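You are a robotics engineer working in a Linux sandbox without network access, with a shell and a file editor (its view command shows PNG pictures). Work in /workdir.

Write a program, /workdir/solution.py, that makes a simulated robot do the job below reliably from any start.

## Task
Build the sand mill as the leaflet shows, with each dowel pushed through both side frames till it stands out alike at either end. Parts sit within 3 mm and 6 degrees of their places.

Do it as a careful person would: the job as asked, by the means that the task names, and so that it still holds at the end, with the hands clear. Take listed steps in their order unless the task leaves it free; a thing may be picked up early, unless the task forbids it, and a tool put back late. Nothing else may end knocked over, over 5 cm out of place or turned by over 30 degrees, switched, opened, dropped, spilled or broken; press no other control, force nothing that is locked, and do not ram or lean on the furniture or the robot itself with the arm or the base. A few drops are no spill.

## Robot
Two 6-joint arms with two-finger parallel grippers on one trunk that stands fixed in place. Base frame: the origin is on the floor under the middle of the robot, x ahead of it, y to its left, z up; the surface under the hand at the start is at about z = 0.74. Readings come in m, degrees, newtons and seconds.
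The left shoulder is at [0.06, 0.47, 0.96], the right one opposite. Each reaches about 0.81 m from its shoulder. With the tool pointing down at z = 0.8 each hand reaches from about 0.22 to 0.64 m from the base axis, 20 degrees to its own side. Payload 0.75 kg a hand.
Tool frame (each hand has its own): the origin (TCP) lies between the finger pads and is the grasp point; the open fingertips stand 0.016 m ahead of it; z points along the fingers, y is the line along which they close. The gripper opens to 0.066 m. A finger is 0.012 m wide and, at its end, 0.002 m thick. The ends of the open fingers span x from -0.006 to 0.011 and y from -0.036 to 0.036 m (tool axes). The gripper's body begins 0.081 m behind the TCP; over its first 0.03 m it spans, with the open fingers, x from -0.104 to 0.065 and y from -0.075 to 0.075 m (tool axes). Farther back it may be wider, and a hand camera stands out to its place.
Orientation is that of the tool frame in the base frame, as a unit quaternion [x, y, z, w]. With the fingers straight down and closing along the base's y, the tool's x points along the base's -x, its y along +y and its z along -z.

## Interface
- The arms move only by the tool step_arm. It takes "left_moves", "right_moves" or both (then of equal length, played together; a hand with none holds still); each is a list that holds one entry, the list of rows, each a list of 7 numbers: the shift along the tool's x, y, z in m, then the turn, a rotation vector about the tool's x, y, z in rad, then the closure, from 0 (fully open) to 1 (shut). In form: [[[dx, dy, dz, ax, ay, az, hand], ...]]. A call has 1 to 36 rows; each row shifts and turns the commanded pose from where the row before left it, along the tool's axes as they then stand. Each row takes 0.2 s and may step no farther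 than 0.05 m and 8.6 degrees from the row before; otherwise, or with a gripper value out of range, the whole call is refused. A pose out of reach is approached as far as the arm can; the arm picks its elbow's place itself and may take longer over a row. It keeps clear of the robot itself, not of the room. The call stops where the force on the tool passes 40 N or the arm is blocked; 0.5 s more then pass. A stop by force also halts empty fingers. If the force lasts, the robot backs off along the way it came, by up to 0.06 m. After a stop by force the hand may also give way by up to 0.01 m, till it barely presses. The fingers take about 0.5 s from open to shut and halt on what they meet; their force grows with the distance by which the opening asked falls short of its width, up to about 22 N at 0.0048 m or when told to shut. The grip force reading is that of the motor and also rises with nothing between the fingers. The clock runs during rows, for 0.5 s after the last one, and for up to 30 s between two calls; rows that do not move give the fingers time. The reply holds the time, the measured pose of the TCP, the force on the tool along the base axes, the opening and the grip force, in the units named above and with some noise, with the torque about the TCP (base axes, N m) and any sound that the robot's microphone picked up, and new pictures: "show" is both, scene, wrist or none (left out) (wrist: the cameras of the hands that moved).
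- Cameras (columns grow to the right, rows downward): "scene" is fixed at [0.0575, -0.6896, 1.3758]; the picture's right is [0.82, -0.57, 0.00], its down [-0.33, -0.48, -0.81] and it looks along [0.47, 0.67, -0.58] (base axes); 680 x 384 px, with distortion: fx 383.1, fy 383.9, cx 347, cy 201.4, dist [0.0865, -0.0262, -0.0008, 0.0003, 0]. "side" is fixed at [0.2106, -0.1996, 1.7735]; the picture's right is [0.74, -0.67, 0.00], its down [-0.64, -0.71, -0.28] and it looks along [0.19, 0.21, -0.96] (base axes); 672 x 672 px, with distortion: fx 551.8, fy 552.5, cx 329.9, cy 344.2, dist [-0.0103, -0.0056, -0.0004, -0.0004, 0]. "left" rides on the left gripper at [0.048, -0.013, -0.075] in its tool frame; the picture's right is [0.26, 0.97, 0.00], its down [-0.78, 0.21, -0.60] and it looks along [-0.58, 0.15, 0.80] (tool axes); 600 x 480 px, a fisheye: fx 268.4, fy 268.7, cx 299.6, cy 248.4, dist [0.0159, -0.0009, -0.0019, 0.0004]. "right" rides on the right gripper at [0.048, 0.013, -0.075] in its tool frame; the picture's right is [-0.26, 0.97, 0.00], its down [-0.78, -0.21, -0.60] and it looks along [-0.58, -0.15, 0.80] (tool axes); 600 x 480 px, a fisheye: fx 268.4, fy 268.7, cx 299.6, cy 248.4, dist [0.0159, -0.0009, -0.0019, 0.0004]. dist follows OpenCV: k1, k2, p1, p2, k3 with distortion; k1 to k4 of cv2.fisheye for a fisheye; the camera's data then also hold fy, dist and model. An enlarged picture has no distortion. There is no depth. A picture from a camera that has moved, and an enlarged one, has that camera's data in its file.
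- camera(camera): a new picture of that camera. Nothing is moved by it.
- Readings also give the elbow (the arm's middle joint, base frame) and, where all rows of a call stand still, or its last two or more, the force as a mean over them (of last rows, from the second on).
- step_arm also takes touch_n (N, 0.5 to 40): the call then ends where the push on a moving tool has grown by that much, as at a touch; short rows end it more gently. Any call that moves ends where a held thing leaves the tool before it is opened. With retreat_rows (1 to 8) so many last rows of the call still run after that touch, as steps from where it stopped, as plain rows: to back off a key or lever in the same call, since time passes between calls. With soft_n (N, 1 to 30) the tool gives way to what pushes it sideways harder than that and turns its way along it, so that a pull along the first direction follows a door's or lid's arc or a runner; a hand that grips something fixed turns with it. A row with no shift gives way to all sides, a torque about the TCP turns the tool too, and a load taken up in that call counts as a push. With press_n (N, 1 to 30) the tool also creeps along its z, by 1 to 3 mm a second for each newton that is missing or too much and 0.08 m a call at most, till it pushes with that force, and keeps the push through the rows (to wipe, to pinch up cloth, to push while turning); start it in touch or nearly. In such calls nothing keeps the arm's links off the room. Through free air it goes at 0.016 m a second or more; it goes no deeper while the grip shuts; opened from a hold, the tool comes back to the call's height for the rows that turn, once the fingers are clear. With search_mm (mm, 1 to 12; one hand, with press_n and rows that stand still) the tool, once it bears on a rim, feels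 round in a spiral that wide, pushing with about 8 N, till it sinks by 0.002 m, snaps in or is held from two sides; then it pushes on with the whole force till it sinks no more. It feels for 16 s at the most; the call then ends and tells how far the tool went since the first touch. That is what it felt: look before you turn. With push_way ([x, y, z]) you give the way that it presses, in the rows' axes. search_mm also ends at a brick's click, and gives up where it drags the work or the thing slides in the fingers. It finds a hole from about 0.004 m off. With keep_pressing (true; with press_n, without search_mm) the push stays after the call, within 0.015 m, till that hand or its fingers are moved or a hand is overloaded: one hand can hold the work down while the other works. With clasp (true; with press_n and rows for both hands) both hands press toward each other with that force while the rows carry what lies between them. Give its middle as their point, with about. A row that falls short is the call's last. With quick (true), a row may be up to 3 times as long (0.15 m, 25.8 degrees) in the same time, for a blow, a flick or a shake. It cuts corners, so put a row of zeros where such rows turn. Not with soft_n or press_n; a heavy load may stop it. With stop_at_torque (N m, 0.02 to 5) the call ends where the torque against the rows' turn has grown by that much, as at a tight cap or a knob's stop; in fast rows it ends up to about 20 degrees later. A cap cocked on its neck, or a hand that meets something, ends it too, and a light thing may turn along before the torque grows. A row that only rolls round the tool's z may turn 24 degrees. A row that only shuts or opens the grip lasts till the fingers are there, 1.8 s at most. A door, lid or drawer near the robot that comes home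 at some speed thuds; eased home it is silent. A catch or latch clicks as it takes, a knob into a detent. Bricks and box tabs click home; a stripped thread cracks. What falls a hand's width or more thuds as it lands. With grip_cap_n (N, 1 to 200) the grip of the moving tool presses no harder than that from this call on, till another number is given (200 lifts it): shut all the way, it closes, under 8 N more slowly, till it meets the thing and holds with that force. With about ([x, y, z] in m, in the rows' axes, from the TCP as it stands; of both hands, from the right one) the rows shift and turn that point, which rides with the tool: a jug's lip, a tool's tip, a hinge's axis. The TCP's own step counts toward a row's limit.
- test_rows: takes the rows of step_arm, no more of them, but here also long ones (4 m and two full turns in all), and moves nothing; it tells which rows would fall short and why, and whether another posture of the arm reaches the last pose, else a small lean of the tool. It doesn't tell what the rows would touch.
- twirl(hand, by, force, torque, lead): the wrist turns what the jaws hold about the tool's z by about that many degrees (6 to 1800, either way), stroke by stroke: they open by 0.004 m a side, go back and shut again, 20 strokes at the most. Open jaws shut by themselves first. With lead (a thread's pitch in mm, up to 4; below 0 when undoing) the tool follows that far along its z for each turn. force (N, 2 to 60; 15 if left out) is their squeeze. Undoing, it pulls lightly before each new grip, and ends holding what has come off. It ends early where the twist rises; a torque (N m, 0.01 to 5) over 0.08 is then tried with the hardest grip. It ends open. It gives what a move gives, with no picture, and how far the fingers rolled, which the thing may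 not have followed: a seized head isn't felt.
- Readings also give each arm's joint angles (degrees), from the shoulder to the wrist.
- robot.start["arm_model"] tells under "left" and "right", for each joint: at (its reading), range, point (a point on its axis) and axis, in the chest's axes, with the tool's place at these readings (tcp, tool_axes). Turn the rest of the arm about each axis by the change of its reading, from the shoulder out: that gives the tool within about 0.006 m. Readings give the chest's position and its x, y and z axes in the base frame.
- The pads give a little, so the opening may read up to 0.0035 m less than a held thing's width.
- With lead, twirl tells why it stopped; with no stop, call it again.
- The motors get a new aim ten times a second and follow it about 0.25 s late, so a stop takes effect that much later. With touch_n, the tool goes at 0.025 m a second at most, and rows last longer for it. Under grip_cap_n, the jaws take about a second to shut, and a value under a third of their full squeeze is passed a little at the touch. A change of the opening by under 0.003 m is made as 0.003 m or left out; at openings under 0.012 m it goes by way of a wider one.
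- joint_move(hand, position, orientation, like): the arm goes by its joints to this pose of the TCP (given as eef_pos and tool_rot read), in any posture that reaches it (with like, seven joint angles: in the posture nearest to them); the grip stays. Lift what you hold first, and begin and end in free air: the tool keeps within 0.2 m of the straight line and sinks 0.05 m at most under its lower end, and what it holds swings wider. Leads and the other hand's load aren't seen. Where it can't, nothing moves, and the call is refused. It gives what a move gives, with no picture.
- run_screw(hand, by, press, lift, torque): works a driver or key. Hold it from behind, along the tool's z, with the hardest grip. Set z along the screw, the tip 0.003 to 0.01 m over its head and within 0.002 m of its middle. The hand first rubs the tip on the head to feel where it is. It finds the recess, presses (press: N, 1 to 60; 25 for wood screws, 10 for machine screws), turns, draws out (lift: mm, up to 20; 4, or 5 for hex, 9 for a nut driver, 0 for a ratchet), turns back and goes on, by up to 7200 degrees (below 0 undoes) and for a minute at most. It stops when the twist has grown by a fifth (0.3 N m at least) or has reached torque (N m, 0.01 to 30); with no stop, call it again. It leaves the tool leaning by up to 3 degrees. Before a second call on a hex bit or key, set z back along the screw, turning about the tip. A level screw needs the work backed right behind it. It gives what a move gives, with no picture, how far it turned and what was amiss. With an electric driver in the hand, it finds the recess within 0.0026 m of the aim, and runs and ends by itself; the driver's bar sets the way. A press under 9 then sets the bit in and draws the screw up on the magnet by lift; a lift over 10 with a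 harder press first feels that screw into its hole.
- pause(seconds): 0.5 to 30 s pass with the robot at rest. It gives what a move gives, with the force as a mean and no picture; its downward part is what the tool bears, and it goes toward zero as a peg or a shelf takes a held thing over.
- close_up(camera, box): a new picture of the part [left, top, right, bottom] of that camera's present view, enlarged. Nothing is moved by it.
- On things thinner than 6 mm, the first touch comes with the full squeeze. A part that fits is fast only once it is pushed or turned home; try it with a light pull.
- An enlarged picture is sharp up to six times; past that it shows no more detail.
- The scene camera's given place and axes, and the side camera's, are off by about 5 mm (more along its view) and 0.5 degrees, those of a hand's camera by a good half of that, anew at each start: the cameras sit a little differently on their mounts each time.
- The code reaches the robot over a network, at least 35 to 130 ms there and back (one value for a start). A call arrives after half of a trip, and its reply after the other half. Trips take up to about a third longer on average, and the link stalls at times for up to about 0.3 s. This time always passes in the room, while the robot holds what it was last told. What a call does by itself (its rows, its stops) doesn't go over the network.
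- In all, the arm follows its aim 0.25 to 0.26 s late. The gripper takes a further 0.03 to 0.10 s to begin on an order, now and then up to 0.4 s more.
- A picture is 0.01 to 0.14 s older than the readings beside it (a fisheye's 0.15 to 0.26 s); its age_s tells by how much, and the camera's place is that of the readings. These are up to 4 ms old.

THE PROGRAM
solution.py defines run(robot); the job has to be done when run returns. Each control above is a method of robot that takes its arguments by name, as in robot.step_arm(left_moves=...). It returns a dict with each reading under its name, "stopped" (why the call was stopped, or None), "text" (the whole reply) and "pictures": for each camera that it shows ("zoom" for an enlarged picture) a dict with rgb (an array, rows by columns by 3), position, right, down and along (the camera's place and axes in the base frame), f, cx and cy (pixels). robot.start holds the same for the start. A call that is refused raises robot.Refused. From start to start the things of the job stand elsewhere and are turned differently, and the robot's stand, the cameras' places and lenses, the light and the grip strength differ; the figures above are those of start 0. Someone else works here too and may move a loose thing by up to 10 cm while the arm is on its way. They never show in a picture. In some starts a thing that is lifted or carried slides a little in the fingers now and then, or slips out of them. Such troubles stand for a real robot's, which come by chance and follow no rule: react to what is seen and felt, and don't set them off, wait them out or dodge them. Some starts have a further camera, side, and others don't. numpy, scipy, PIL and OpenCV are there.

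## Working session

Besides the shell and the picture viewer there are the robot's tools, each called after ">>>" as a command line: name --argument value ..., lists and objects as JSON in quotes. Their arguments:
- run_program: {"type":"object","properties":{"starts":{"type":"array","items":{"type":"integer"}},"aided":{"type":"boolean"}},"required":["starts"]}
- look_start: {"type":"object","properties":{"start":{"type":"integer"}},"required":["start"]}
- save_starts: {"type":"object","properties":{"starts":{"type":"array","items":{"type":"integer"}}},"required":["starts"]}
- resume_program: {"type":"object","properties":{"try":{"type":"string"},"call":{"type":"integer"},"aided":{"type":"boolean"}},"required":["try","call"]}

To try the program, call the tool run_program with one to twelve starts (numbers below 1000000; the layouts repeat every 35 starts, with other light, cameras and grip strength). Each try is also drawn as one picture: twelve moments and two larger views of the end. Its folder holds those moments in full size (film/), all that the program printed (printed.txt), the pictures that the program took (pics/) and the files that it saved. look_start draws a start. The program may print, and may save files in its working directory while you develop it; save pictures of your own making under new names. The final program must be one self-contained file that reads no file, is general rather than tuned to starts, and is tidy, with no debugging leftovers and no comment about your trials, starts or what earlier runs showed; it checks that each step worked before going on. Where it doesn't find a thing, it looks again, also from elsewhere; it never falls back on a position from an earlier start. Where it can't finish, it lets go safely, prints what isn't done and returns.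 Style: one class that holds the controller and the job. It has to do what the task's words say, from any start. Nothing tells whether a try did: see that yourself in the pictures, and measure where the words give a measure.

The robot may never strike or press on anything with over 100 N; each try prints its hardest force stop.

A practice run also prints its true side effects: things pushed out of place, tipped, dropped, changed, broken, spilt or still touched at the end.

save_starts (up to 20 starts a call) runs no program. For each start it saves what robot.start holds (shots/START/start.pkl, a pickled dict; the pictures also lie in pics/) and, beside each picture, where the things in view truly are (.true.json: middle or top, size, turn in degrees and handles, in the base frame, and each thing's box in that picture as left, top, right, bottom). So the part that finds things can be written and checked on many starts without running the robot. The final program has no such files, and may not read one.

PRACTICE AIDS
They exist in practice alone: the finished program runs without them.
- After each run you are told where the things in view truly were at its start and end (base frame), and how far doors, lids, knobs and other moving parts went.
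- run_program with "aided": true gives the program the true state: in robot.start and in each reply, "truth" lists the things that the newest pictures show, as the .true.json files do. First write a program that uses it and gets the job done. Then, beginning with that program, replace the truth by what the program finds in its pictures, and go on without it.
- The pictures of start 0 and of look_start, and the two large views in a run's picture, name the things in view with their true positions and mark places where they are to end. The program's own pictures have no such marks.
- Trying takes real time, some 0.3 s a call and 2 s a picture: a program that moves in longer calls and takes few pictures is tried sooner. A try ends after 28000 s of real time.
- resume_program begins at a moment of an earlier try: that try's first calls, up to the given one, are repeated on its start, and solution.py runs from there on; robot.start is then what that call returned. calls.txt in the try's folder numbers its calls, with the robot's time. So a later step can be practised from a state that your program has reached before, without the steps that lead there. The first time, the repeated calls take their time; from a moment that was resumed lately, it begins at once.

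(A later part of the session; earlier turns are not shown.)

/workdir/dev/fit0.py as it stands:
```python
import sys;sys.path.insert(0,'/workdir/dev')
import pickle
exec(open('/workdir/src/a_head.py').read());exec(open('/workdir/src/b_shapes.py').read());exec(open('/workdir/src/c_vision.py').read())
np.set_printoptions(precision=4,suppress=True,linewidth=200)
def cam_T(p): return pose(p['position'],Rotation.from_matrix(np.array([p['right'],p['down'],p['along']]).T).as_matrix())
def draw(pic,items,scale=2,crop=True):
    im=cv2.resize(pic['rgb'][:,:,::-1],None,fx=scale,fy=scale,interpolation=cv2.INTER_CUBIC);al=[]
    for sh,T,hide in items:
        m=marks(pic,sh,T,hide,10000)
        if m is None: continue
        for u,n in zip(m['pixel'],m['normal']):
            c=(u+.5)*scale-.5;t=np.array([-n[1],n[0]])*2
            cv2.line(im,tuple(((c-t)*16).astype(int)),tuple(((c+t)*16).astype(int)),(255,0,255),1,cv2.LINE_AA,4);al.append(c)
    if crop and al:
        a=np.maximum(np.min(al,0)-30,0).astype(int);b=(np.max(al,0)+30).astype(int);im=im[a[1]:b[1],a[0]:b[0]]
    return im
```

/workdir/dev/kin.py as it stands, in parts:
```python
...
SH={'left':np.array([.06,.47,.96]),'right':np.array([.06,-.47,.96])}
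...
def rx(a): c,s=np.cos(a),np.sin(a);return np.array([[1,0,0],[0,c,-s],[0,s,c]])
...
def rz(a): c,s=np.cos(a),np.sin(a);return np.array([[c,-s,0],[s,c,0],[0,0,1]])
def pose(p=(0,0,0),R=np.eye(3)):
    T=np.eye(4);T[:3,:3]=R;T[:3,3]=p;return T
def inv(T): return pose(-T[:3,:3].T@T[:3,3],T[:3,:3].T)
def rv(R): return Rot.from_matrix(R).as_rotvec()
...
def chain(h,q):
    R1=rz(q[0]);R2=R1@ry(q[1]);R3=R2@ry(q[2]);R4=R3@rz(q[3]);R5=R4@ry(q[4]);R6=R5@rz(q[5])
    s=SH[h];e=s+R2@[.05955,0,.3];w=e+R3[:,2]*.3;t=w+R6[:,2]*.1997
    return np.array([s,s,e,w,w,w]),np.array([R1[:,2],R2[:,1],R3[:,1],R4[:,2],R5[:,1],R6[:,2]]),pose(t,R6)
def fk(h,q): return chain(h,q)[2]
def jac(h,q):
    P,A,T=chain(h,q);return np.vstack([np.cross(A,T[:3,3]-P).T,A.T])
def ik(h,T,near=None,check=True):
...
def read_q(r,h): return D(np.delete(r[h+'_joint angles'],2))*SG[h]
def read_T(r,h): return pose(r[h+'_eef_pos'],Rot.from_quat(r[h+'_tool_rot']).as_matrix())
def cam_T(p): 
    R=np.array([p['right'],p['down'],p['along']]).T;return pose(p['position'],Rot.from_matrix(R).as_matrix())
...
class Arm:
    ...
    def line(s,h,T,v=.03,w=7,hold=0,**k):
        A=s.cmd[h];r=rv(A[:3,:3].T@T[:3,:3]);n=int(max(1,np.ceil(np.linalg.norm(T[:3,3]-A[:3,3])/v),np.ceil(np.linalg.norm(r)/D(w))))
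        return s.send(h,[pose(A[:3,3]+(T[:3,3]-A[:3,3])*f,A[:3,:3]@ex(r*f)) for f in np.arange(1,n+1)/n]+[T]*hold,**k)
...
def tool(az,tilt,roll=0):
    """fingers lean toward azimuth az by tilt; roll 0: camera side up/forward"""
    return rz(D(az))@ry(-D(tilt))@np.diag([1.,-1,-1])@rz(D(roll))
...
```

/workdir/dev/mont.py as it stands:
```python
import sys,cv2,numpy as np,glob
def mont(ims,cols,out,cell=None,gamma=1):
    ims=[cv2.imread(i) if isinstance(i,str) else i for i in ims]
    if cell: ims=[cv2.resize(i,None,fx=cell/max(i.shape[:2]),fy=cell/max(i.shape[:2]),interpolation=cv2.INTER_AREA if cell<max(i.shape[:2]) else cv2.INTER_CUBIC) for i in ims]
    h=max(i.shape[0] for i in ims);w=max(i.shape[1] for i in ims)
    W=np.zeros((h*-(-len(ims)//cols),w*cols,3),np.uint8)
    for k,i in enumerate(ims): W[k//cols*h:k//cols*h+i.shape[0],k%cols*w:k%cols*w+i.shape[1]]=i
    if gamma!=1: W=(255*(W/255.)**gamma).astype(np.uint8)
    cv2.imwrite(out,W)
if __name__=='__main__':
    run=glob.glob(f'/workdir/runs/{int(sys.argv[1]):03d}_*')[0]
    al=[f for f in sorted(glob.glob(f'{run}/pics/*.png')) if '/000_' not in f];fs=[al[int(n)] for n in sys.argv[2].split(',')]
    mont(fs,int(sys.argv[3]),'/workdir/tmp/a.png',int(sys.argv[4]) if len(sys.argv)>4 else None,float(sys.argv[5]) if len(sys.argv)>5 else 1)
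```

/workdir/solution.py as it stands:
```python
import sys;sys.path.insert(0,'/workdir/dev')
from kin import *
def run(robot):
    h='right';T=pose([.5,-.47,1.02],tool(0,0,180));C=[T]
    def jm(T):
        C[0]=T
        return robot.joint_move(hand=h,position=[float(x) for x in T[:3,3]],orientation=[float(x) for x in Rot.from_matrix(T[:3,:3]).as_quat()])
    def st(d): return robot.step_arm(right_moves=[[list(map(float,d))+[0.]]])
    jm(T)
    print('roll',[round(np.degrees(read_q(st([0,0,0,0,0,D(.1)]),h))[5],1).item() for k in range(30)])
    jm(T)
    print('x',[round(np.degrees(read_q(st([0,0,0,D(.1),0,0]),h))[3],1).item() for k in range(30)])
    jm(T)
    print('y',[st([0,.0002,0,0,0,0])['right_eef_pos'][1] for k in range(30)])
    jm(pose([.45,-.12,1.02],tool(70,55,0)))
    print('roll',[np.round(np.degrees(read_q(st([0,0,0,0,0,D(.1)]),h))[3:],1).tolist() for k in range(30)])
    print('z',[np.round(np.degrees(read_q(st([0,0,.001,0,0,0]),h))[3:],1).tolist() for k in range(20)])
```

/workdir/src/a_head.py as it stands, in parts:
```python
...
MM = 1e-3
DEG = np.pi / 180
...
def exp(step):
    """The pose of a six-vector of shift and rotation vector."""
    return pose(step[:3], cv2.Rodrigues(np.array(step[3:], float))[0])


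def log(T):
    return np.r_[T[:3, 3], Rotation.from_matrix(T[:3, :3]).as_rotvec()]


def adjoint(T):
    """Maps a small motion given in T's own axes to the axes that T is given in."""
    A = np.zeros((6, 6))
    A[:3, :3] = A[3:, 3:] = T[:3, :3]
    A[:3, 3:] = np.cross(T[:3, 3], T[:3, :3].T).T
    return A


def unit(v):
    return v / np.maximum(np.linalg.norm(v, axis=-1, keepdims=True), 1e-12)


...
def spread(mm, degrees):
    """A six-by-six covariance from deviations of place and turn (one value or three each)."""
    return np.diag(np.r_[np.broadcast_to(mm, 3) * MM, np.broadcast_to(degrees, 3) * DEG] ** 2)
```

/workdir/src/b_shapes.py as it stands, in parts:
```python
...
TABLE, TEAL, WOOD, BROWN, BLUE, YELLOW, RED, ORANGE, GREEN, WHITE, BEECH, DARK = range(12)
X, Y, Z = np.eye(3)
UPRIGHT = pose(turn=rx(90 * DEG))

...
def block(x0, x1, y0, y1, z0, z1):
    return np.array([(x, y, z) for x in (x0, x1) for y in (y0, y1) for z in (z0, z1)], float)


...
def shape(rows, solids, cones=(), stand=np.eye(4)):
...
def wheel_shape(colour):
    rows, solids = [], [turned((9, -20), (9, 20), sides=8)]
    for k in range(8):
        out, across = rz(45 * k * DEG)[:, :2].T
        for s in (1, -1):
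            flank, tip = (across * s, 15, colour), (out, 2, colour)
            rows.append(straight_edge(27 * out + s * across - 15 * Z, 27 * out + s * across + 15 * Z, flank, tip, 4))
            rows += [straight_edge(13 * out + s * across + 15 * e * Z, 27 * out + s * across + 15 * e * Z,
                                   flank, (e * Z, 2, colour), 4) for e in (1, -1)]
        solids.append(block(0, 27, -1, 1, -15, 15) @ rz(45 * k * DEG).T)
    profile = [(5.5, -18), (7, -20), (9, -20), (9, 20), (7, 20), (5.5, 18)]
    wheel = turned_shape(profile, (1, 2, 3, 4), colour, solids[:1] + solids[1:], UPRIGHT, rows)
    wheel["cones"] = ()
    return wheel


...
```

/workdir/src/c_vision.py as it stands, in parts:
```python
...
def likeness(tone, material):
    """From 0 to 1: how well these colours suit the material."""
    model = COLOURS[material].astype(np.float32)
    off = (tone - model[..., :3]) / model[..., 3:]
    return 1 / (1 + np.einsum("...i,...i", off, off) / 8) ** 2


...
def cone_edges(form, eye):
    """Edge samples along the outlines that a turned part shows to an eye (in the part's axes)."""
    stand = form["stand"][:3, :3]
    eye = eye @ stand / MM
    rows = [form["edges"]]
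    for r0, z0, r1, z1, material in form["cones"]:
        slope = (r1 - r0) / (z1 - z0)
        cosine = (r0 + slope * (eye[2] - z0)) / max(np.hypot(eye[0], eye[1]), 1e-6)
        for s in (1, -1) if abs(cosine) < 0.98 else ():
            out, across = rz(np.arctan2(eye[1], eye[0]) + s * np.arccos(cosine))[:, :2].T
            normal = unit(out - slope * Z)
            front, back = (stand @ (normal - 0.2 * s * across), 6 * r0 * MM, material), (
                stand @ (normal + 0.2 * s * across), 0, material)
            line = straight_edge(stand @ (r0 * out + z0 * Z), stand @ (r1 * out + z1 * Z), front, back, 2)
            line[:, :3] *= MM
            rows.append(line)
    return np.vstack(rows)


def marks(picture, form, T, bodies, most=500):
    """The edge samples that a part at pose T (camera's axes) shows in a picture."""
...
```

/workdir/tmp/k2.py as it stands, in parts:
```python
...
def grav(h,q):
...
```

View /workdir/tmp/b.png

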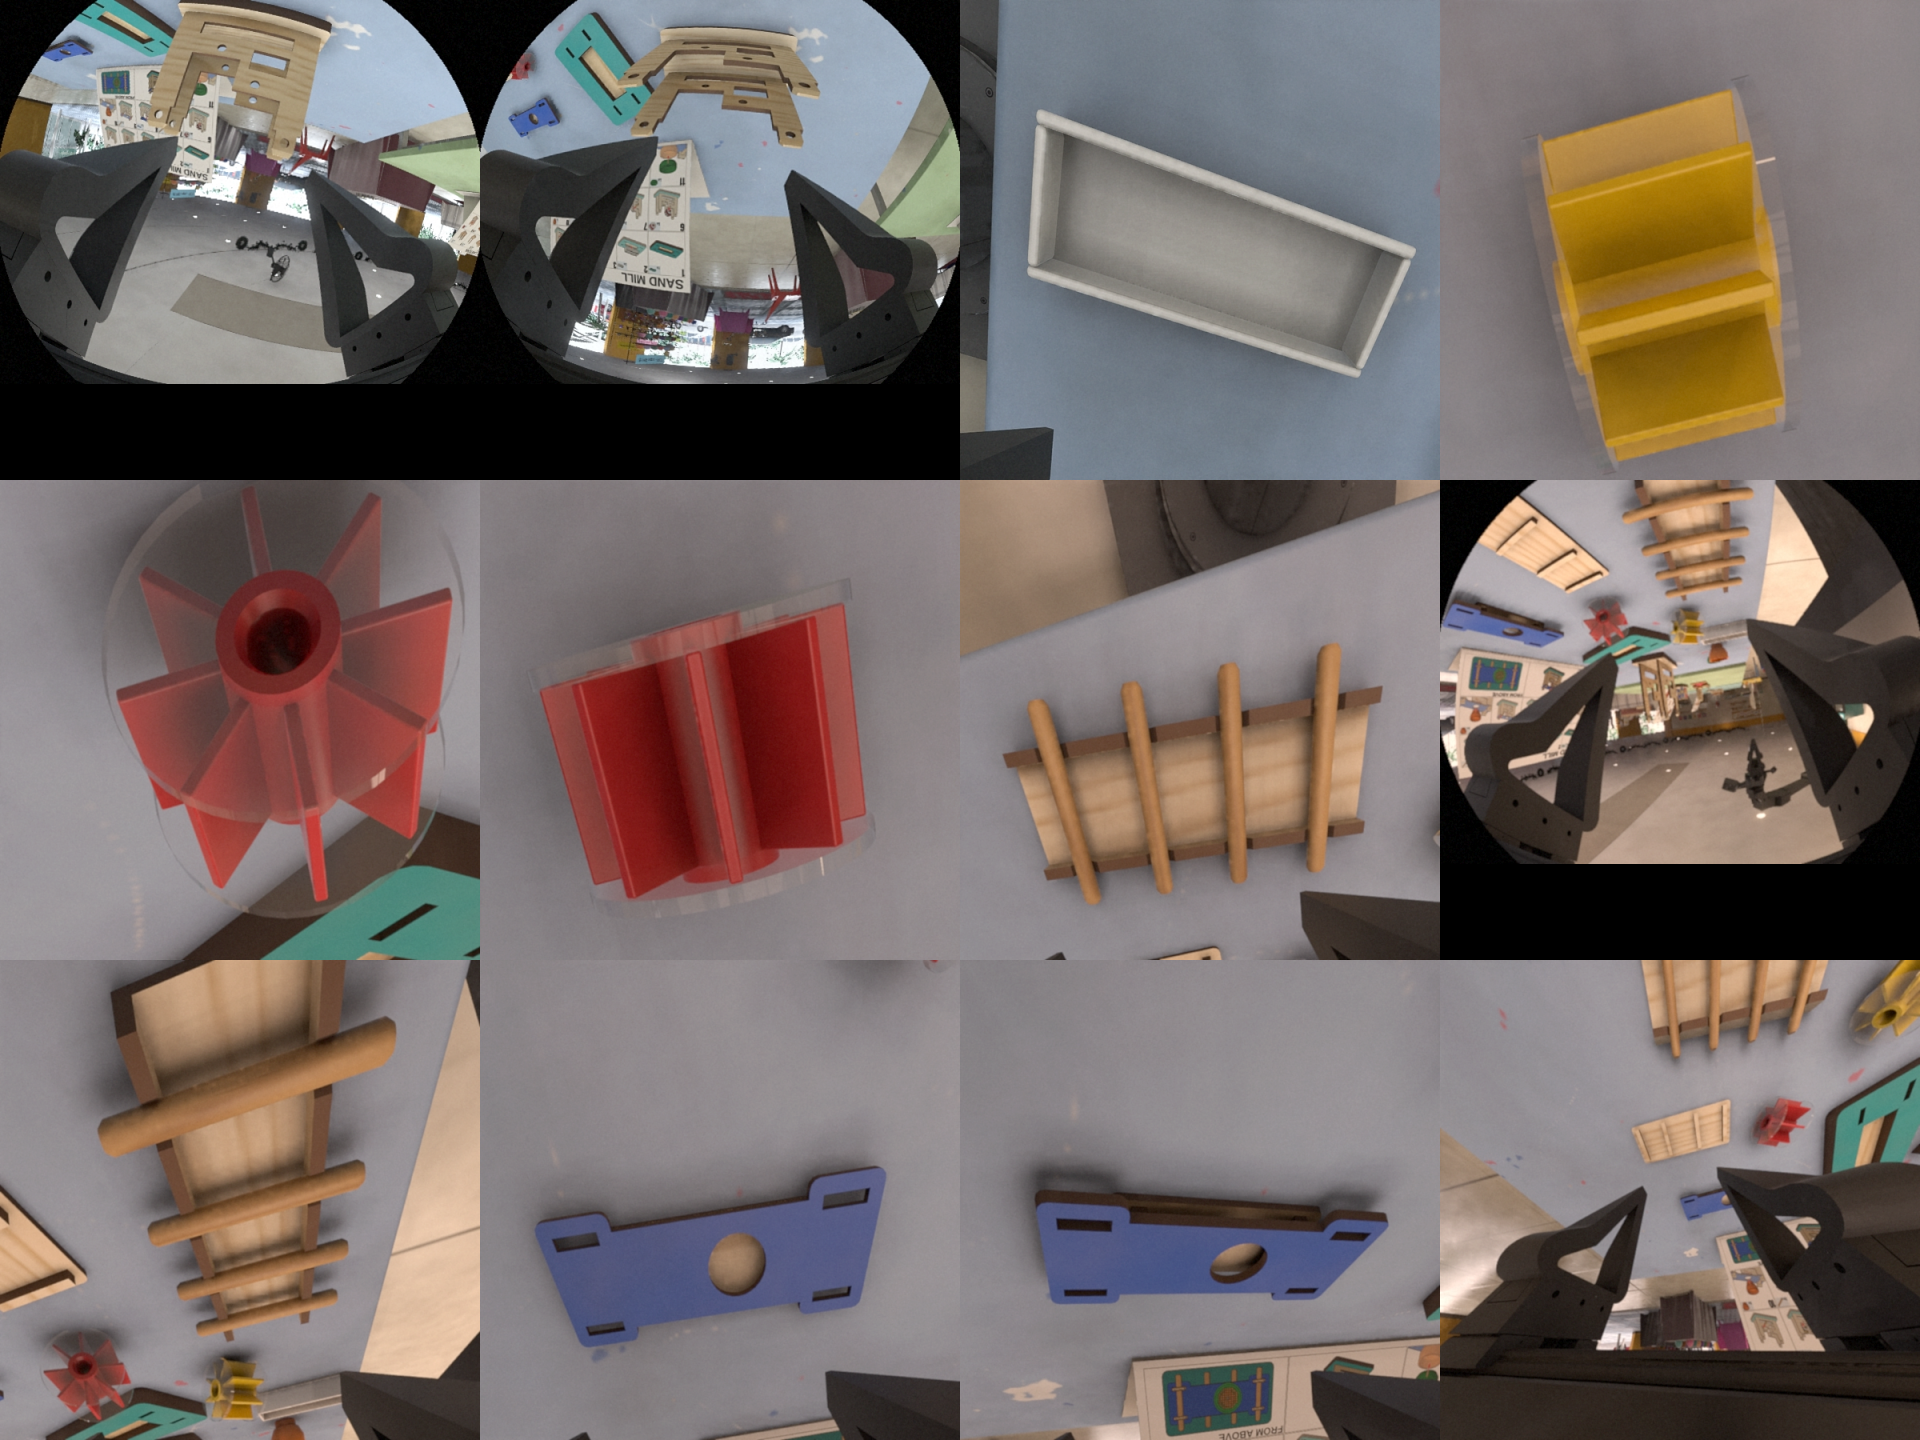

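View /workdir/tmp/a.png

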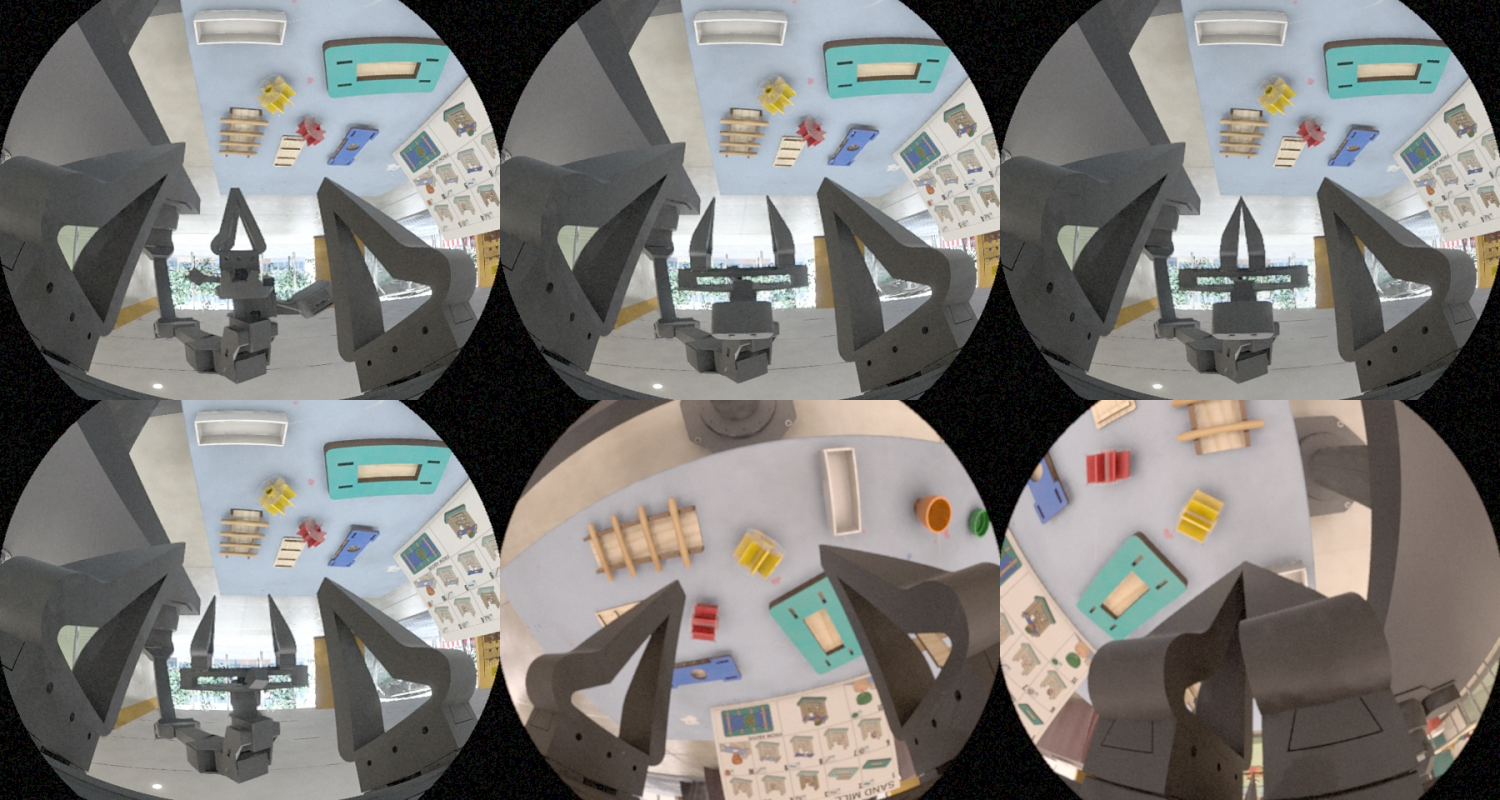

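```bash
cd /workdir && python3 - <<'EOF'
import sys;sys.path.insert(0,'dev')
from kin import *
import glob
P={h:[] for h in SH}
for f in sorted(glob.glob('shots/*/start.pkl')):
    s=pickle.load(open(f,'rb'))
    for h in SH:
        m=s['arm_model'][h];T=pose(np.array(m['tcp'])+s['chest position'],np.array(m['tool_axes']).T)
        M=inv(T)@cam_T(s['pictures'][h]);p=s['pictures'][h]
        P[h].append(np.r_[s[h+'_eef_pos'],np.degrees(read_q(s,h)),s[h+'_opening'],m['point'][1],s['chest position'],M[:3,3]*1e3,np.degrees(rv(M[:3,:3])),p['f'],p['cx'],p['cy'],p['rgb'].shape[:2]])
for h in SH:
    A=np.array(P[h]);print(h);print(A.min(0));print(np.median(A,0));print(A.max(0))
EOF
```

```text
left
[  0.2667   0.0085   0.9805 -63.7    -16.7     38.7     -0.1     76.     -63.4      0.0659   0.06     0.47     0.      -0.0002  -0.0002   0.9598  47.6176 -13.4077 -75.6331 -31.254  -24.0689  72.2861
 268.4    299.6    248.4    480.     600.    ]
[  0.3379   0.1736   1.0405 -49.7      9.8     80.4      0.      91.     -49.5      0.066    0.06     0.47     0.       0.       0.       0.96    48.16   -12.7658 -75.0437 -31.15   -23.9685  72.4503
 268.4    299.6    248.4    480.     600.    ]
[  0.4429   0.4649   1.0864  -1.      36.8    113.8      0.1    106.1     -1.       0.0661   0.06     0.47     0.       0.0002   0.0002   0.9602  48.8675 -12.1029 -74.7353 -31.0376 -23.8672  72.5437
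 268.4    299.6    248.4    480.     600.    ]
right
[  0.2611  -0.3904   0.9539  13.5     -6.8     29.7     -0.1     80.5     13.4      0.0659   0.06    -0.47     0.      -0.0002  -0.0002   0.9598  47.2796  11.7875 -76.0437 -25.7797 -33.4939 100.6423
 268.4    299.6    248.4    480.     600.    ]
[  0.3242  -0.1137   1.0373  53.      17.8     75.       0.      92.9     52.7      0.066    0.06    -0.47     0.       0.       0.       0.96    48.1843  12.5276 -75.6379 -25.6663 -33.3582 100.804
 268.4    299.6    248.4    480.     600.    ]
[  0.4551   0.0058   1.0799  64.3     48.6     98.1      0.2    109.3     64.       0.0661   0.06    -0.47     0.       0.0002   0.0002   0.9602  49.1148  13.6075 -75.2015 -25.5462 -33.25   100.8928
 268.4    299.6    248.4    480.     600.    ]
```

```bash
cd /workdir && python3 - <<'EOF'
import sys;sys.path.insert(0,'dev')
from kin import *
K=pickle.load(open('tmp/kin.pkl','rb'))
for h in SH:
  for s in K:
    D_=[d for d in K[s] if d['h']==h]
    for nm,f in(('pose',lambda d:read_T(d['read'],h)),('fk',lambda d:fk(h,read_q(d['read'],h)))):
        M=np.array([inv(f(d))@d['Tread'] for d in D_]);A=np.c_[M[:,:3,3]*1e3,np.degrees(Rot.from_matrix(M[:,:3,:3]).as_rotvec())]
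        print(h,s,nm,np.round(np.median(A,0),2),np.round(A.std(0),2))
EOF
```

```text
left 0 pose [ 48.   -12.91 -75.09 -31.14 -23.98  72.41] [0.36 0.38 0.17 0.06 0.06 0.04]
left 0 fk [ 48.03 -13.08 -75.07 -31.19 -24.01  72.34] [0.34 0.44 0.35 0.05 0.05 0.04]
left 7 pose [ 48.35 -12.7  -75.24 -31.17 -24.    72.51] [0.36 0.43 0.19 0.06 0.07 0.04]
left 7 fk [ 48.33 -12.66 -75.09 -31.18 -24.04  72.46] [0.35 0.42 0.36 0.06 0.06 0.04]
left 19 pose [ 48.26 -12.94 -74.99 -31.14 -23.94  72.42] [0.37 0.36 0.19 0.07 0.09 0.05]
left 19 fk [ 48.02 -12.98 -74.88 -31.16 -24.02  72.36] [0.42 0.42 0.3  0.09 0.08 0.05]
right 0 pose [ 48.38  12.83 -75.84 -25.67 -33.38 100.76] [0.5  0.4  0.14 0.05 0.06 0.05]
right 0 fk [ 48.26  12.77 -75.99 -25.71 -33.41 100.8 ] [0.47 0.42 0.32 0.05 0.06 0.05]
right 7 pose [ 47.94  12.97 -75.55 -25.68 -33.4  100.86] [0.84 0.73 0.34 0.07 0.08 0.05]
right 7 fk [ 48.1   13.08 -75.58 -25.72 -33.44 100.87] [0.84 0.79 0.49 0.08 0.07 0.06]
right 19 pose [ 48.09  12.86 -75.46 -25.64 -33.36 100.8 ] [0.54 0.52 0.23 0.11 0.08 0.05]
right 19 fk [ 48.15  12.79 -75.45 -25.69 -33.42 100.83] [0.61 0.52 0.36 0.08 0.09 0.05]
```

```bash
cd /workdir && cat > tmp/k8.py <<'EOF'
import sys;sys.path.insert(0,'/workdir/dev')
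from fit0 import *
import kin
exec(open('tmp/k2.py').read().split('def model')[0].split("K=pickle")[1].split('\n',1)[1])
K=pickle.load(open('tmp/kin.pkl','rb'))
MT={'left':exp(np.r_[np.array([48.2,-12.85,-75.1])*MM,np.array([-31.16,-23.99,72.43])*DEG]),'right':exp(np.r_[np.array([48.2,12.87,-75.6])*MM,np.array([-25.68,-33.39,100.81])*DEG])}
def qread(r,h):
    q=kin.read_q(r,h);T=kin.read_T(r,h);F=kin.fk(h,q);J=kin.jac(h,q)
    e=np.r_[T[:3,3]-F[:3,3],kin.rv(T[:3,:3]@F[:3,:3].T)];w=1/np.r_[[.1*MM]*3,[.04*DEG]*3]
    return q+np.linalg.lstsq(np.vstack([J*w[:,None],np.eye(6)/(.035*DEG)]),np.r_[e*w,np.zeros(6)],rcond=None)[0]
for src in('joint','read','pic'):
 for feat in([],['sag'],['len'],['sag','len'],['sag','len','axes']):
  out=[];X=[]
  for s in K:
    for h in kin.SH:
        D=[d for d in K[s] if d['h']==h and d['share']>.7];A=[];b=[];Ls=[];Tt=[]
        for d in D:
            q=kin.read_q(d['read'],h) if src=='joint' else qread(d['read'],h)
            if src=='pic': q=kin.ik(h,d['Tread']@inv(MT[h]),q,False)
            P,Ax,T=kin.chain(h,q);Rt=np.kron(np.eye(2),T[:3,:3].T);J=Rt@kin.jac(h,q);tau=grav(h,q)
            cols=[J*2*DEG,adjoint(inv(T)@pose(kin.SH[h]))*np.r_[[4*MM]*3,[.4*DEG]*3],adjoint(MT[h])*np.r_[[3*MM]*3,[.35*DEG]*3]]
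            if 'sag' in feat: cols.append((J*tau)[:,1:5]*DEG*[.1,.1,.3,.3])
            if 'len' in feat: cols.append(Rt[:,:3]@np.c_[unit(P[2]-P[0]),Ax[3],Ax[1]]*2*MM)
            if 'axes' in feat:
                for j in range(1,6):
                    for a in np.linalg.svd(Ax[j:j+1])[2][1:] if 0 else (Ax[j-1] if j in(1,3,4,5) else unit(P[2]-P[0]),):
                        n=np.cross(Ax[j],a);n/=np.linalg.norm(n);cols.append(Rt@np.r_[np.cross(n,T[:3,3]-P[j]),n][:,None]*.3*DEG)
            A.append(np.hstack(cols));Ttrue=d['W']@inv(d['Tcb'])@inv(MT[h]);b.append(log(inv(T)@Ttrue))
            Ad=adjoint(inv(Ttrue)@d['W']);Ls.append(np.linalg.cholesky(np.linalg.inv(Ad@np.linalg.inv(d['H'])@Ad.T+spread(.25,.05))).T);Tt.append(adjoint(inv(d['W'])@Ttrue))
        n=A[0].shape[1];x=np.linalg.lstsq(np.vstack([L@a for L,a in zip(Ls,A)]+[np.eye(n)]),np.r_[np.concatenate([L@a for L,a in zip(Ls,b)]),np.zeros(n)],rcond=None)[0]
        out+= [t@(y-a@x) for a,y,t in zip(A,b,Tt)];X.append(x)
  print(src,feat,np.round(np.sqrt(np.mean(np.square(out),0))*[1e3,1e3,1e3,57.3,57.3,57.3],2))
  if src=='pic' and len(feat)==2: print(np.round(X,1))
EOF
python3 tmp/k8.py
```

```text
joint [] [0.34 0.36 0.36 0.16 0.11 0.07]
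joint ['sag'] [0.33 0.35 0.36 0.16 0.11 0.06]
joint ['len'] [0.33 0.36 0.36 0.16 0.11 0.06]
joint ['sag', 'len'] [0.33 0.34 0.36 0.15 0.11 0.06]
joint ['sag', 'len', 'axes'] [0.31 0.32 0.35 0.16 0.11 0.06]
read [] [0.22 0.21 0.26 0.14 0.1  0.06]
read ['sag'] [0.21 0.2  0.26 0.14 0.1  0.06]
read ['len'] [0.22 0.21 0.25 0.14 0.1  0.06]
read ['sag', 'len'] [0.21 0.2  0.25 0.14 0.1  0.06]
read ['sag', 'len', 'axes'] [0.2  0.18 0.25 0.14 0.09 0.06]
pic [] [0.22 0.21 0.28 0.14 0.1  0.05]
pic ['sag'] [0.21 0.2  0.28 0.14 0.1  0.05]
pic ['len'] [0.22 0.21 0.27 0.14 0.1  0.05]
pic ['sag', 'len'] [0.21 0.2  0.26 0.14 0.09 0.05]
[[-0.3 -0.1  0.1  1.6 -0.4 -1.  -0.9 -1.  -0.3 -0.3  0.5 -0.1 -0.3 -0.5  1.1 -1.   0.5  0.2 -0.1  0.1  0.2  0.1 -0.2 -0.1  0.1]
 [ 0.4  0.1  0.2 -1.  -0.5 -1.3  0.2 -0.1 -0.1 -0.3 -0.8  0.1 -0.3  0.2  1.4 -0.2 -0.1 -0.3  0.1 -0.6 -0.2 -0.3  0.2  0.2  0.1]
 [ 0.1  0.2  0.2 -0.2  0.5  0.1  1.2 -0.1  0.1  0.2 -0.7  0.   0.3  1.4  0.1 -0.4  0.2  0.1 -0.1 -0.7 -0.   0.8 -0.2 -0.3  0.1]
 [ 0.  -0.1 -0.1 -0.2 -0.7 -0.7 -1.5 -0.5  0.  -0.1  0.9  0.   0.2 -0.2 -0.4  0.2 -0.1 -0.2  0.   0.3  0.4 -0.1  0.3  0.3  0. ]
 [ 0.1 -0.2 -0.1  0.4 -0.3 -1.2 -1.4 -0.5 -0.1  0.4  0.3  0.   1.   1.2 -0.  -0.1 -0.3 -0.6  0.3  0.4  0.   0.2  0.1  0.3 -0.2]
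 [-0.1 -0.1 -0.1  0.9 -0.2 -1.4 -0.1 -1.3 -0.6  0.7 -0.1 -0.   0.4 -0.4 -1.  -1.2  0.1 -0.3  0.2 -0.3  0.1 -0.1  0.2  0.5  0.1]]
pic ['sag', 'len', 'axes'] [0.2  0.19 0.26 0.14 0.09 0.05]
```

```bash
cd /workdir && cat > tmp/k9.py <<'EOF'
import sys;sys.path.insert(0,'/workdir/dev')
from fit0 import *
import kin
exec(open('tmp/k2.py').read().split('def model')[0].split("K=pickle")[1].split('\n',1)[1])
for n in(0,1,2):
 for s in(0,19):
  for h in kin.SH:
        L=[l for l in pickle.load(open(f'runs/010_start{s}/log.pkl','rb')) if l['tag'][0]==n]
        if n==0 : continue
        E=[np.mean([np.degrees(kin.ik(h,l['cmd'][h],kin.read_q(l['r'],h))-kin.read_q(l['r'],h)) for l in seg],0) for seg in(L[15:25],L[31:41])]
        q=kin.read_q(L[0]['r'],h)
        print(n,s,h,np.round(grav(h,q),2),'mid',np.round((E[0]+E[1])/2,2),'half',np.round(abs(E[0]-E[1])/2,2))
print(grav('right',np.radians([0,16.7,76.7,0,87.6,0])),grav('left',np.radians([-35,-10.6,110.6,0,81,174])))
EOF
python3 tmp/k9.py
```

```text
1 0 left [ 0.    5.61  3.55  0.34  0.09 -0.  ] mid [-0.02 -0.94 -0.46 -0.14 -0.11 -0.03] half [0.22 0.69 0.45 0.11 0.21 0.11]
1 0 right [ 0.    5.61  3.55 -0.34  0.1   0.  ] mid [ 0.01 -0.94 -0.54  0.11  0.04  0.11] half [0.08 0.7  0.46 0.08 0.18 0.03]
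1 19 left [0.   5.61 3.56 0.34 0.09 0.  ] mid [-0.04 -0.93 -0.46 -0.18 -0.08 -0.06] half [0.16 0.72 0.51 0.12 0.19 0.05]
1 19 right [ 0.    5.61  3.55 -0.34  0.09 -0.  ] mid [-0.02 -0.9  -0.55  0.26 -0.    0.03] half [0.14 0.69 0.38 0.13 0.14 0.08]
2 0 left [ 0.    7.23  3.49  0.    0.11 -0.  ] mid [-0.02 -1.23 -0.37  0.14 -0.15 -0.02] half [0.19 0.86 0.4  0.26 0.22 0.24]
2 0 right [ 0.    7.24  3.48 -0.    0.11  0.  ] mid [ 0.01 -1.18 -0.51 -0.03 -0.02 -0.02] half [0.1  0.84 0.44 0.27 0.17 0.15]
2 19 left [ 0.    7.24  3.49  0.    0.11 -0.  ] mid [ 0.04 -1.14 -0.51  0.05 -0.05  0.04] half [0.13 0.87 0.5  0.23 0.32 0.16]
2 19 right [ 0.    7.24  3.49 -0.    0.11  0.  ] mid [ 0.03 -1.08 -0.59 -0.04  0.03  0.05] half [0.11 0.85 0.4  0.19 0.29 0.1 ]
[ 0.      6.0362  3.3662  0.     -0.0123  0.    ] [ 0.      3.3831  3.3207 -0.     -0.0123  0.    ]
```

```bash
cd /workdir
cat > src/a_head.py <<'EOF'
"""Builds the sand mill with two arms and their hand cameras.

Pictures are matched against models of the parts. One Kalman filter keeps the poses of all parts
together with the errors of both arms, so that each picture also calibrates the arm that took it.
"""
import cv2
import numpy as np
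from scipy.spatial import ConvexHull
from scipy.spatial.transform import Rotation

cv2.setNumThreads(1)
MM = 1e-3
DEG = np.pi / 180
X, Y, Z = np.eye(3)


# ---------------------------------------------------------------- rigid motions
# Poses are 4 x 4 matrices; most of these functions also take stacks of them.

def spin(axis, angle):
    """The turn about axis 0, 1 or 2."""
    turn = np.zeros(np.shape(angle) + (3, 3))
    a, b = (axis + 1) % 3, (axis + 2) % 3
    turn[..., axis, axis] = 1
    turn[..., a, a] = turn[..., b, b] = np.cos(angle)
    turn[..., b, a] = np.sin(angle)
    turn[..., a, b] = -turn[..., b, a]
    return turn


def pose(place=(0, 0, 0), turn=np.eye(3)):
    T = np.zeros(np.broadcast_shapes(np.shape(place)[:-1], turn.shape[:-2]) + (4, 4))
    T[..., :3, :3], T[..., :3, 3], T[..., 3, 3] = turn, place, 1
    return T


def shift(x=0, y=0, z=0):
    """A pure shift, given in millimetres."""
    return pose(np.stack(np.broadcast_arrays(x, y, z), -1) * MM)


def about(axis, degrees):
    return pose(turn=spin(axis, np.asarray(degrees) * DEG))


def inv(T):
    back = np.swapaxes(T[..., :3, :3], -1, -2)
    return pose(-(back @ T[..., :3, 3:])[..., 0], back)


def apply(T, points):
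    moved = np.asarray(points) @ np.swapaxes(T[..., :3, :3], -1, -2)
    return moved + (T[..., :3, 3] if np.ndim(points) == 1 else T[..., None, :3, 3])


def exp(step):
    """The pose of a six-vector of shift and rotation vector."""
    return pose(step[..., :3], Rotation.from_rotvec(step[..., 3:]).as_matrix())


def log(T):
    return np.concatenate([T[..., :3, 3], Rotation.from_matrix(T[..., :3, :3]).as_rotvec()], -1)


def adjoint(T):
    """Maps a small motion given in T's own axes to the axes that T is given in."""
    A = np.zeros((6, 6))
    A[:3, :3] = A[3:, 3:] = T[:3, :3]
    A[:3, 3:] = np.cross(T[:3, 3], T[:3, :3].T).T
    return A


def norm(v):
    return np.sqrt(np.einsum("...i,...i", v, v))


def unit(v):
    return v / np.maximum(norm(v), 1e-12)[..., None]


def spread(mm, degrees):
    """A six-by-six covariance from deviations of place and turn (one value or three each)."""
    return np.diag(np.r_[np.broadcast_to(mm, 3) * MM, np.broadcast_to(degrees, 3) * DEG] ** 2)
EOF
python3 - <<'EOF'
import re
s=open('/workdir/src/b_shapes.py').read()
s=s.replace('''X, Y, Z = np.eye(3)
UPRIGHT = pose(turn=rx(90 * DEG))''','''UPRIGHT = about(0, 90)''')
s=s.replace('rz(45 * k * DEG)','spin(2, 45 * k * DEG)')
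open('/workdir/src/b_shapes.py','w').write(s)
s=open('/workdir/src/c_vision.py').read()
s=s.replace('rz(np.arctan2','spin(2, np.arctan2')
open('/workdir/src/c_vision.py','w').write(s)
EOF
cat > src/d_arm.py <<'EOF'


# ---------------------------------------------------------------- the arms

HANDS = ("left", "right")
OTHER = {"left": "right", "right": "left"}
SIDE = {"left": 1, "right": -1}
JOINT_SIGNS = {"left": np.array([-1, 1, 1, -1, 1, -1]), "right": np.ones(6)}
# The range that is used: inside the stops, and clear of a straight elbow and a straight wrist.
JOINT_LOW = np.array([-170, -99, 22, -170, 15, -170]) * DEG
JOINT_HIGH = np.array([170, 66, 170, 170, 121, 170]) * DEG
UPPER_ARM, FOREARM, HAND = np.array([0.05955, 0, 0.3]), 0.3, 0.1997
FULL_OPENING = 66


def chain(q):
    """Each joint's axes, the elbow, the wrist and the tool's pose, all seen from the shoulder."""
    turns = [spin(2, q[..., 0])]
    for joint, axis in enumerate((1, 1, 2, 1, 2), 1):
        turns.append(turns[-1] @ spin(axis, q[..., joint]))
    elbow = turns[1] @ UPPER_ARM
    wrist = elbow + FOREARM * turns[2][..., 2]
    return turns, elbow, wrist, pose(wrist + HAND * turns[5][..., 2], turns[5])


def forward(q):
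    return chain(q)[3]


def jacobian(q):
    """How the tool moves, in its own axes, with each joint."""
    turns, elbow, wrist, T = chain(q)
    axes = np.array([turn[:, axis] for turn, axis in zip(turns, (2, 1, 1, 2, 1, 2))])
    levers = T[:3, 3] - np.array([0 * elbow, 0 * elbow, elbow, wrist, wrist, wrist])
    return np.c_[np.cross(axes, levers) @ T[:3, :3], axes @ T[:3, :3]].T


def backward(T):
    """The posture for a pose of the tool; not a number where the arm is too short."""
    wrist = T[..., :3, 3] - HAND * T[..., :3, 2]
    upper, kink = norm(UPPER_ARM), np.arctan2(UPPER_ARM[0], UPPER_ARM[2])
    cosine = (norm(wrist) ** 2 - upper ** 2 - FOREARM ** 2) / (2 * upper * FOREARM)
    bend = np.arccos(np.where(np.abs(cosine) < 1, cosine, np.nan))
    waist = np.arctan2(wrist[..., 1], wrist[..., 0])
    shoulder = (np.arctan2(norm(wrist[..., :2]), wrist[..., 2]) - kink
                - np.arctan2(FOREARM * np.sin(bend), upper + FOREARM * np.cos(bend)))
    M = spin(1, -shoulder - bend - kink) @ spin(2, -waist) @ T[..., :3, :3]
    return np.stack([waist, shoulder, bend + kink, np.arctan2(M[..., 1, 2], M[..., 0, 2]),
                     np.arccos(np.clip(M[..., 2, 2], -1, 1)), np.arctan2(M[..., 2, 1], -M[..., 2, 0])], -1)


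def strain(q):
    """A cost that grows toward the ends of the joints' range; infinite beyond them."""
    room = np.nan_to_num(np.minimum(q - JOINT_LOW, JOINT_HIGH - q), nan=-1)
    near = np.maximum(1 - room / (np.array([20, 12, 25, 25, 20, 25]) * DEG), 0)
    return np.where(room.min(-1) < 0, np.inf, (near ** 2).sum(-1))


def servo_slack(q):
    """How far each soft joint sags from its aim, and how far its friction lets it trail."""
    turns, elbow, wrist, T = chain(q)
    weights = ((elbow / 2, 7.8, 2), ((elbow + wrist) / 2, 6.9, 4), (0.55 * wrist + 0.45 * T[..., :3, 3], 7.8, 6))
    torque = np.zeros(q.shape)
    for joint, (axis, pivot) in enumerate(((1, 0), (1, elbow), (2, wrist), (1, wrist)), 1):
        for place, weight, joints in weights:
            if joint < joints:
                torque[..., joint] -= weight * np.cross(turns[joint][..., axis], place - pivot)[..., 2]
    return (torque * [0, 0.165, 0.143, 0.5, 0.5, 0] * DEG,
            (np.abs(torque) * [0, 0.12, 0.115, 0, 0, 0] + [0.14, 0.03, 0.03, 0.15, 0.2, 0.1]) * DEG)


def finger_section(depth):
    """Across a finger, that many millimetres behind its tip: x from and to, y from and to."""
    half, middle = np.interp(depth, (0, 66, 74), (5.5, 27.5, 19)), np.interp(depth, (0, 66), (3.5, 0.5))
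    return middle - half, middle + half, 0.1 * min(depth, 66), np.interp(depth, (0, 49, 66), (2, 23.6, 25.5))


def finger_balls():
    balls = []
    for depth in (1.5, 5, 10, 16, 24, 34, 46, 60, 76):
        x0, x1, y0, y1 = finger_section(depth)
        radius = (y1 - y0) / 2
        count = 1 + int(np.ceil((x1 - x0 - 2 * radius) / (radius + 4)))
        balls += [(x, y0 + radius, 16 - depth, radius) for x in np.linspace(x0 + radius, x1 - radius, count)]
    return np.array(balls)


def finger_shape(sign):
    depths = (0, 20, 49, 66, 88)
    return shape([], [np.vstack([block(*finger_section(d), 16 - d, 16 - d) for d in ends]) * [1, sign, 1]
                      for ends in zip(depths, depths[1:])])


def palm_shape(sign):
    return shape([], [block(-20, 20, -75, 75, -100, -73), block(47, 66, -10 - 13 * sign, 10 - 13 * sign, -95, -75),
                      block(-104, -55, -21, 21, -133, -90), block(-55, 0, -15, 15, -135, -105),
                      block(-30, 30, -32, 32, -220, -100)])


FINGER_BALLS = finger_balls()
FINGERS = {sign: finger_shape(sign) for sign in (1, -1)}
PALMS = {hand: palm_shape(SIDE[hand]) for hand in HANDS}
LINK = shape([], [block(-30, 45, -35, 35, -20, 300)])


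def hand_balls(hand, opening):
    """Balls (x, y, z, radius; tool axes, metres) that fill the gripper, opened that many millimetres."""
    finger = FINGER_BALLS + [0, opening / 2, 0, 0]
    palm = [(x, y, -87, 16) for x in (-7, 7) for y in np.linspace(-62, 62, 7)]
    palm += [(x, y, z, 14) for x in (-91, -68) for y in (-9, 9) for z in (-103, -120)]
    palm += [(56, -13 * SIDE[hand], -85, 16), (33, 0, -88, 9), (-40, 0, -122, 17)]
    palm += [(0, 0, z, 36) for z in (-128, -165, -200)]
    return np.vstack([finger, finger * [1, -1, 1, 1], palm]) * MM


def box_gaps(points, boxes):
    """The distance of each point from the nearest of the boxes (negative inside)."""
    poses, sizes = boxes
    flat = points.reshape(-1, 3).astype(np.float32)
    low, high = flat.min(0), flat.max(0)
    reach = (np.abs(poses[:, :3, :3]) @ sizes[:, :3, None])[..., 0] + 0.08
    near = ((poses[:, :3, 3] + reach > low) & (poses[:, :3, 3] - reach < high)).all(1)
    gaps = np.full(len(flat), 0.08, np.float32)
    for back, (a, b, c, radius) in zip(inv(poses[near]).astype(np.float32), sizes[near].astype(np.float32)):
        x, y, z = np.abs(back[:3, :3] @ flat.T + back[:3, 3:])
        x, y, z = x - (a - radius), y - (b - radius), z - c
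        side = np.hypot(np.maximum(x, 0), np.maximum(y, 0)) + np.minimum(np.maximum(x, y), 0) - radius
        np.minimum(gaps, np.hypot(np.maximum(side, 0), np.maximum(z, 0)) + np.minimum(np.maximum(side, z), 0), gaps)
    return gaps.reshape(points.shape[:-1])


def pace(path, speed=1.0):
    """The running length of a path of postures, in rows at that share of the full speed."""
    T = forward(path)
    steps = np.maximum(norm(np.diff(T[:, :3, 3], axis=0)) / 0.036, np.abs(np.diff(path, axis=0)).max(1) / (8 * DEG))
    steps = np.maximum(steps, norm(log(inv(T[:-1]) @ T[1:])[:, 3:]) / (7 * DEG))
    return np.r_[0, np.cumsum(steps)] / speed


def resample(path, lengths, at):
    return np.stack([np.interp(at, lengths, joint) for joint in path.T], -1)


def between(a, b, count):
    return a + np.linspace(0, 1, count)[:, None] * (b - a)


def straight(A, B, count):
    """Poses along the straight line from A to B."""
    share = np.linspace(0, 1, count)[:, None]
    turn = Rotation.from_rotvec(share * log(inv(A) @ B)[3:]).as_matrix()
    return pose(A[:3, 3] + share * (B - A)[:3, 3], A[:3, :3] @ turn)


def pointing(azimuth, tilt, roll):
    """The tool leaning from straight down toward an azimuth; at roll 0 its camera is on the upper side."""
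    return about(2, azimuth) @ about(1, -np.asarray(tilt)) @ about(0, 180) @ about(2, roll)
EOF
cat > dev/build.py <<'EOF'
"""build.py [extra dev file]: concatenates src/*.py (and an experiment that overrides run) into solution.py"""
import sys,glob
s=''.join(open(f).read() for f in sorted(glob.glob('/workdir/src/*.py')))
for f in sys.argv[1:]: s+='\n\n'+open(f).read()
open('/workdir/solution.py','w').write(s)
compile(s,'solution.py','exec');print(len(s.splitlines()),'lines')
EOF
cat > dev/lib.py <<'EOF'
import sys,glob,pickle,time
sys.path.insert(0,'/workdir/dev');sys.path.insert(0,'/workdir')
for _f in sorted(glob.glob('/workdir/src/*.py')): exec(compile(open(_f).read(),_f,'exec'))
np.set_printoptions(precision=4,suppress=True,linewidth=200)
from mont import mont
def cam_T(p): return pose(p['position'],Rotation.from_matrix(np.array([p['right'],p['down'],p['along']]).T).as_matrix())
def mmdeg(T): return np.round(log(T)/np.r_[[MM]*3,[DEG]*3],2)
def draw(pic,items,scale=2,crop=True):
    im=cv2.resize(pic['rgb'][:,:,::-1],None,fx=scale,fy=scale,interpolation=cv2.INTER_CUBIC);al=[]
    for sh,T,hide in items:
        m=marks(pic,sh,T,hide,10000)
        if m is None: continue
        for u,n in zip(m['pixel'],m['normal']):
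            c=(u+.5)*scale-.5;t=np.array([-n[1],n[0]])*2
            cv2.line(im,tuple(((c-t)*16).astype(int)),tuple(((c+t)*16).astype(int)),(255,0,255),1,cv2.LINE_AA,4);al.append(c)
    if crop and al:
        a=np.maximum(np.min(al,0)-30,0).astype(int);b=(np.max(al,0)+30).astype(int);im=im[a[1]:b[1],a[0]:b[0]]
    return im
EOF
python3 - <<'EOF'
import sys;sys.path.insert(0,'/workdir/dev')
from lib import *
import kin
q=np.random.uniform(JOINT_LOW,JOINT_HIGH,(5,6));q[:,1]=abs(q[:,1])*.5;q[:,2]*=.7
print(abs(backward(forward(q))-q).max(), abs(forward(q[0])-pose(-kin.SH['left'])@kin.fk('left',q[0])).max(),len(hand_balls('left',10)))
print(np.degrees(servo_slack(np.radians([30.5,9.9,103.1,60.4,37.2,99.6]))))
print(abs(pointing(30,40,50)[:3,:3]-kin.tool(30,40,50)).max())
EOF
```

```text
8.881784197001252e-16 5.551115123125783e-17 84
[[ 0.      0.9222  0.5061 -0.1696  0.0441  0.    ]
 [ 0.14    0.7007  0.437   0.15    0.2     0.1   ]]
1.1102230246251565e-16
```

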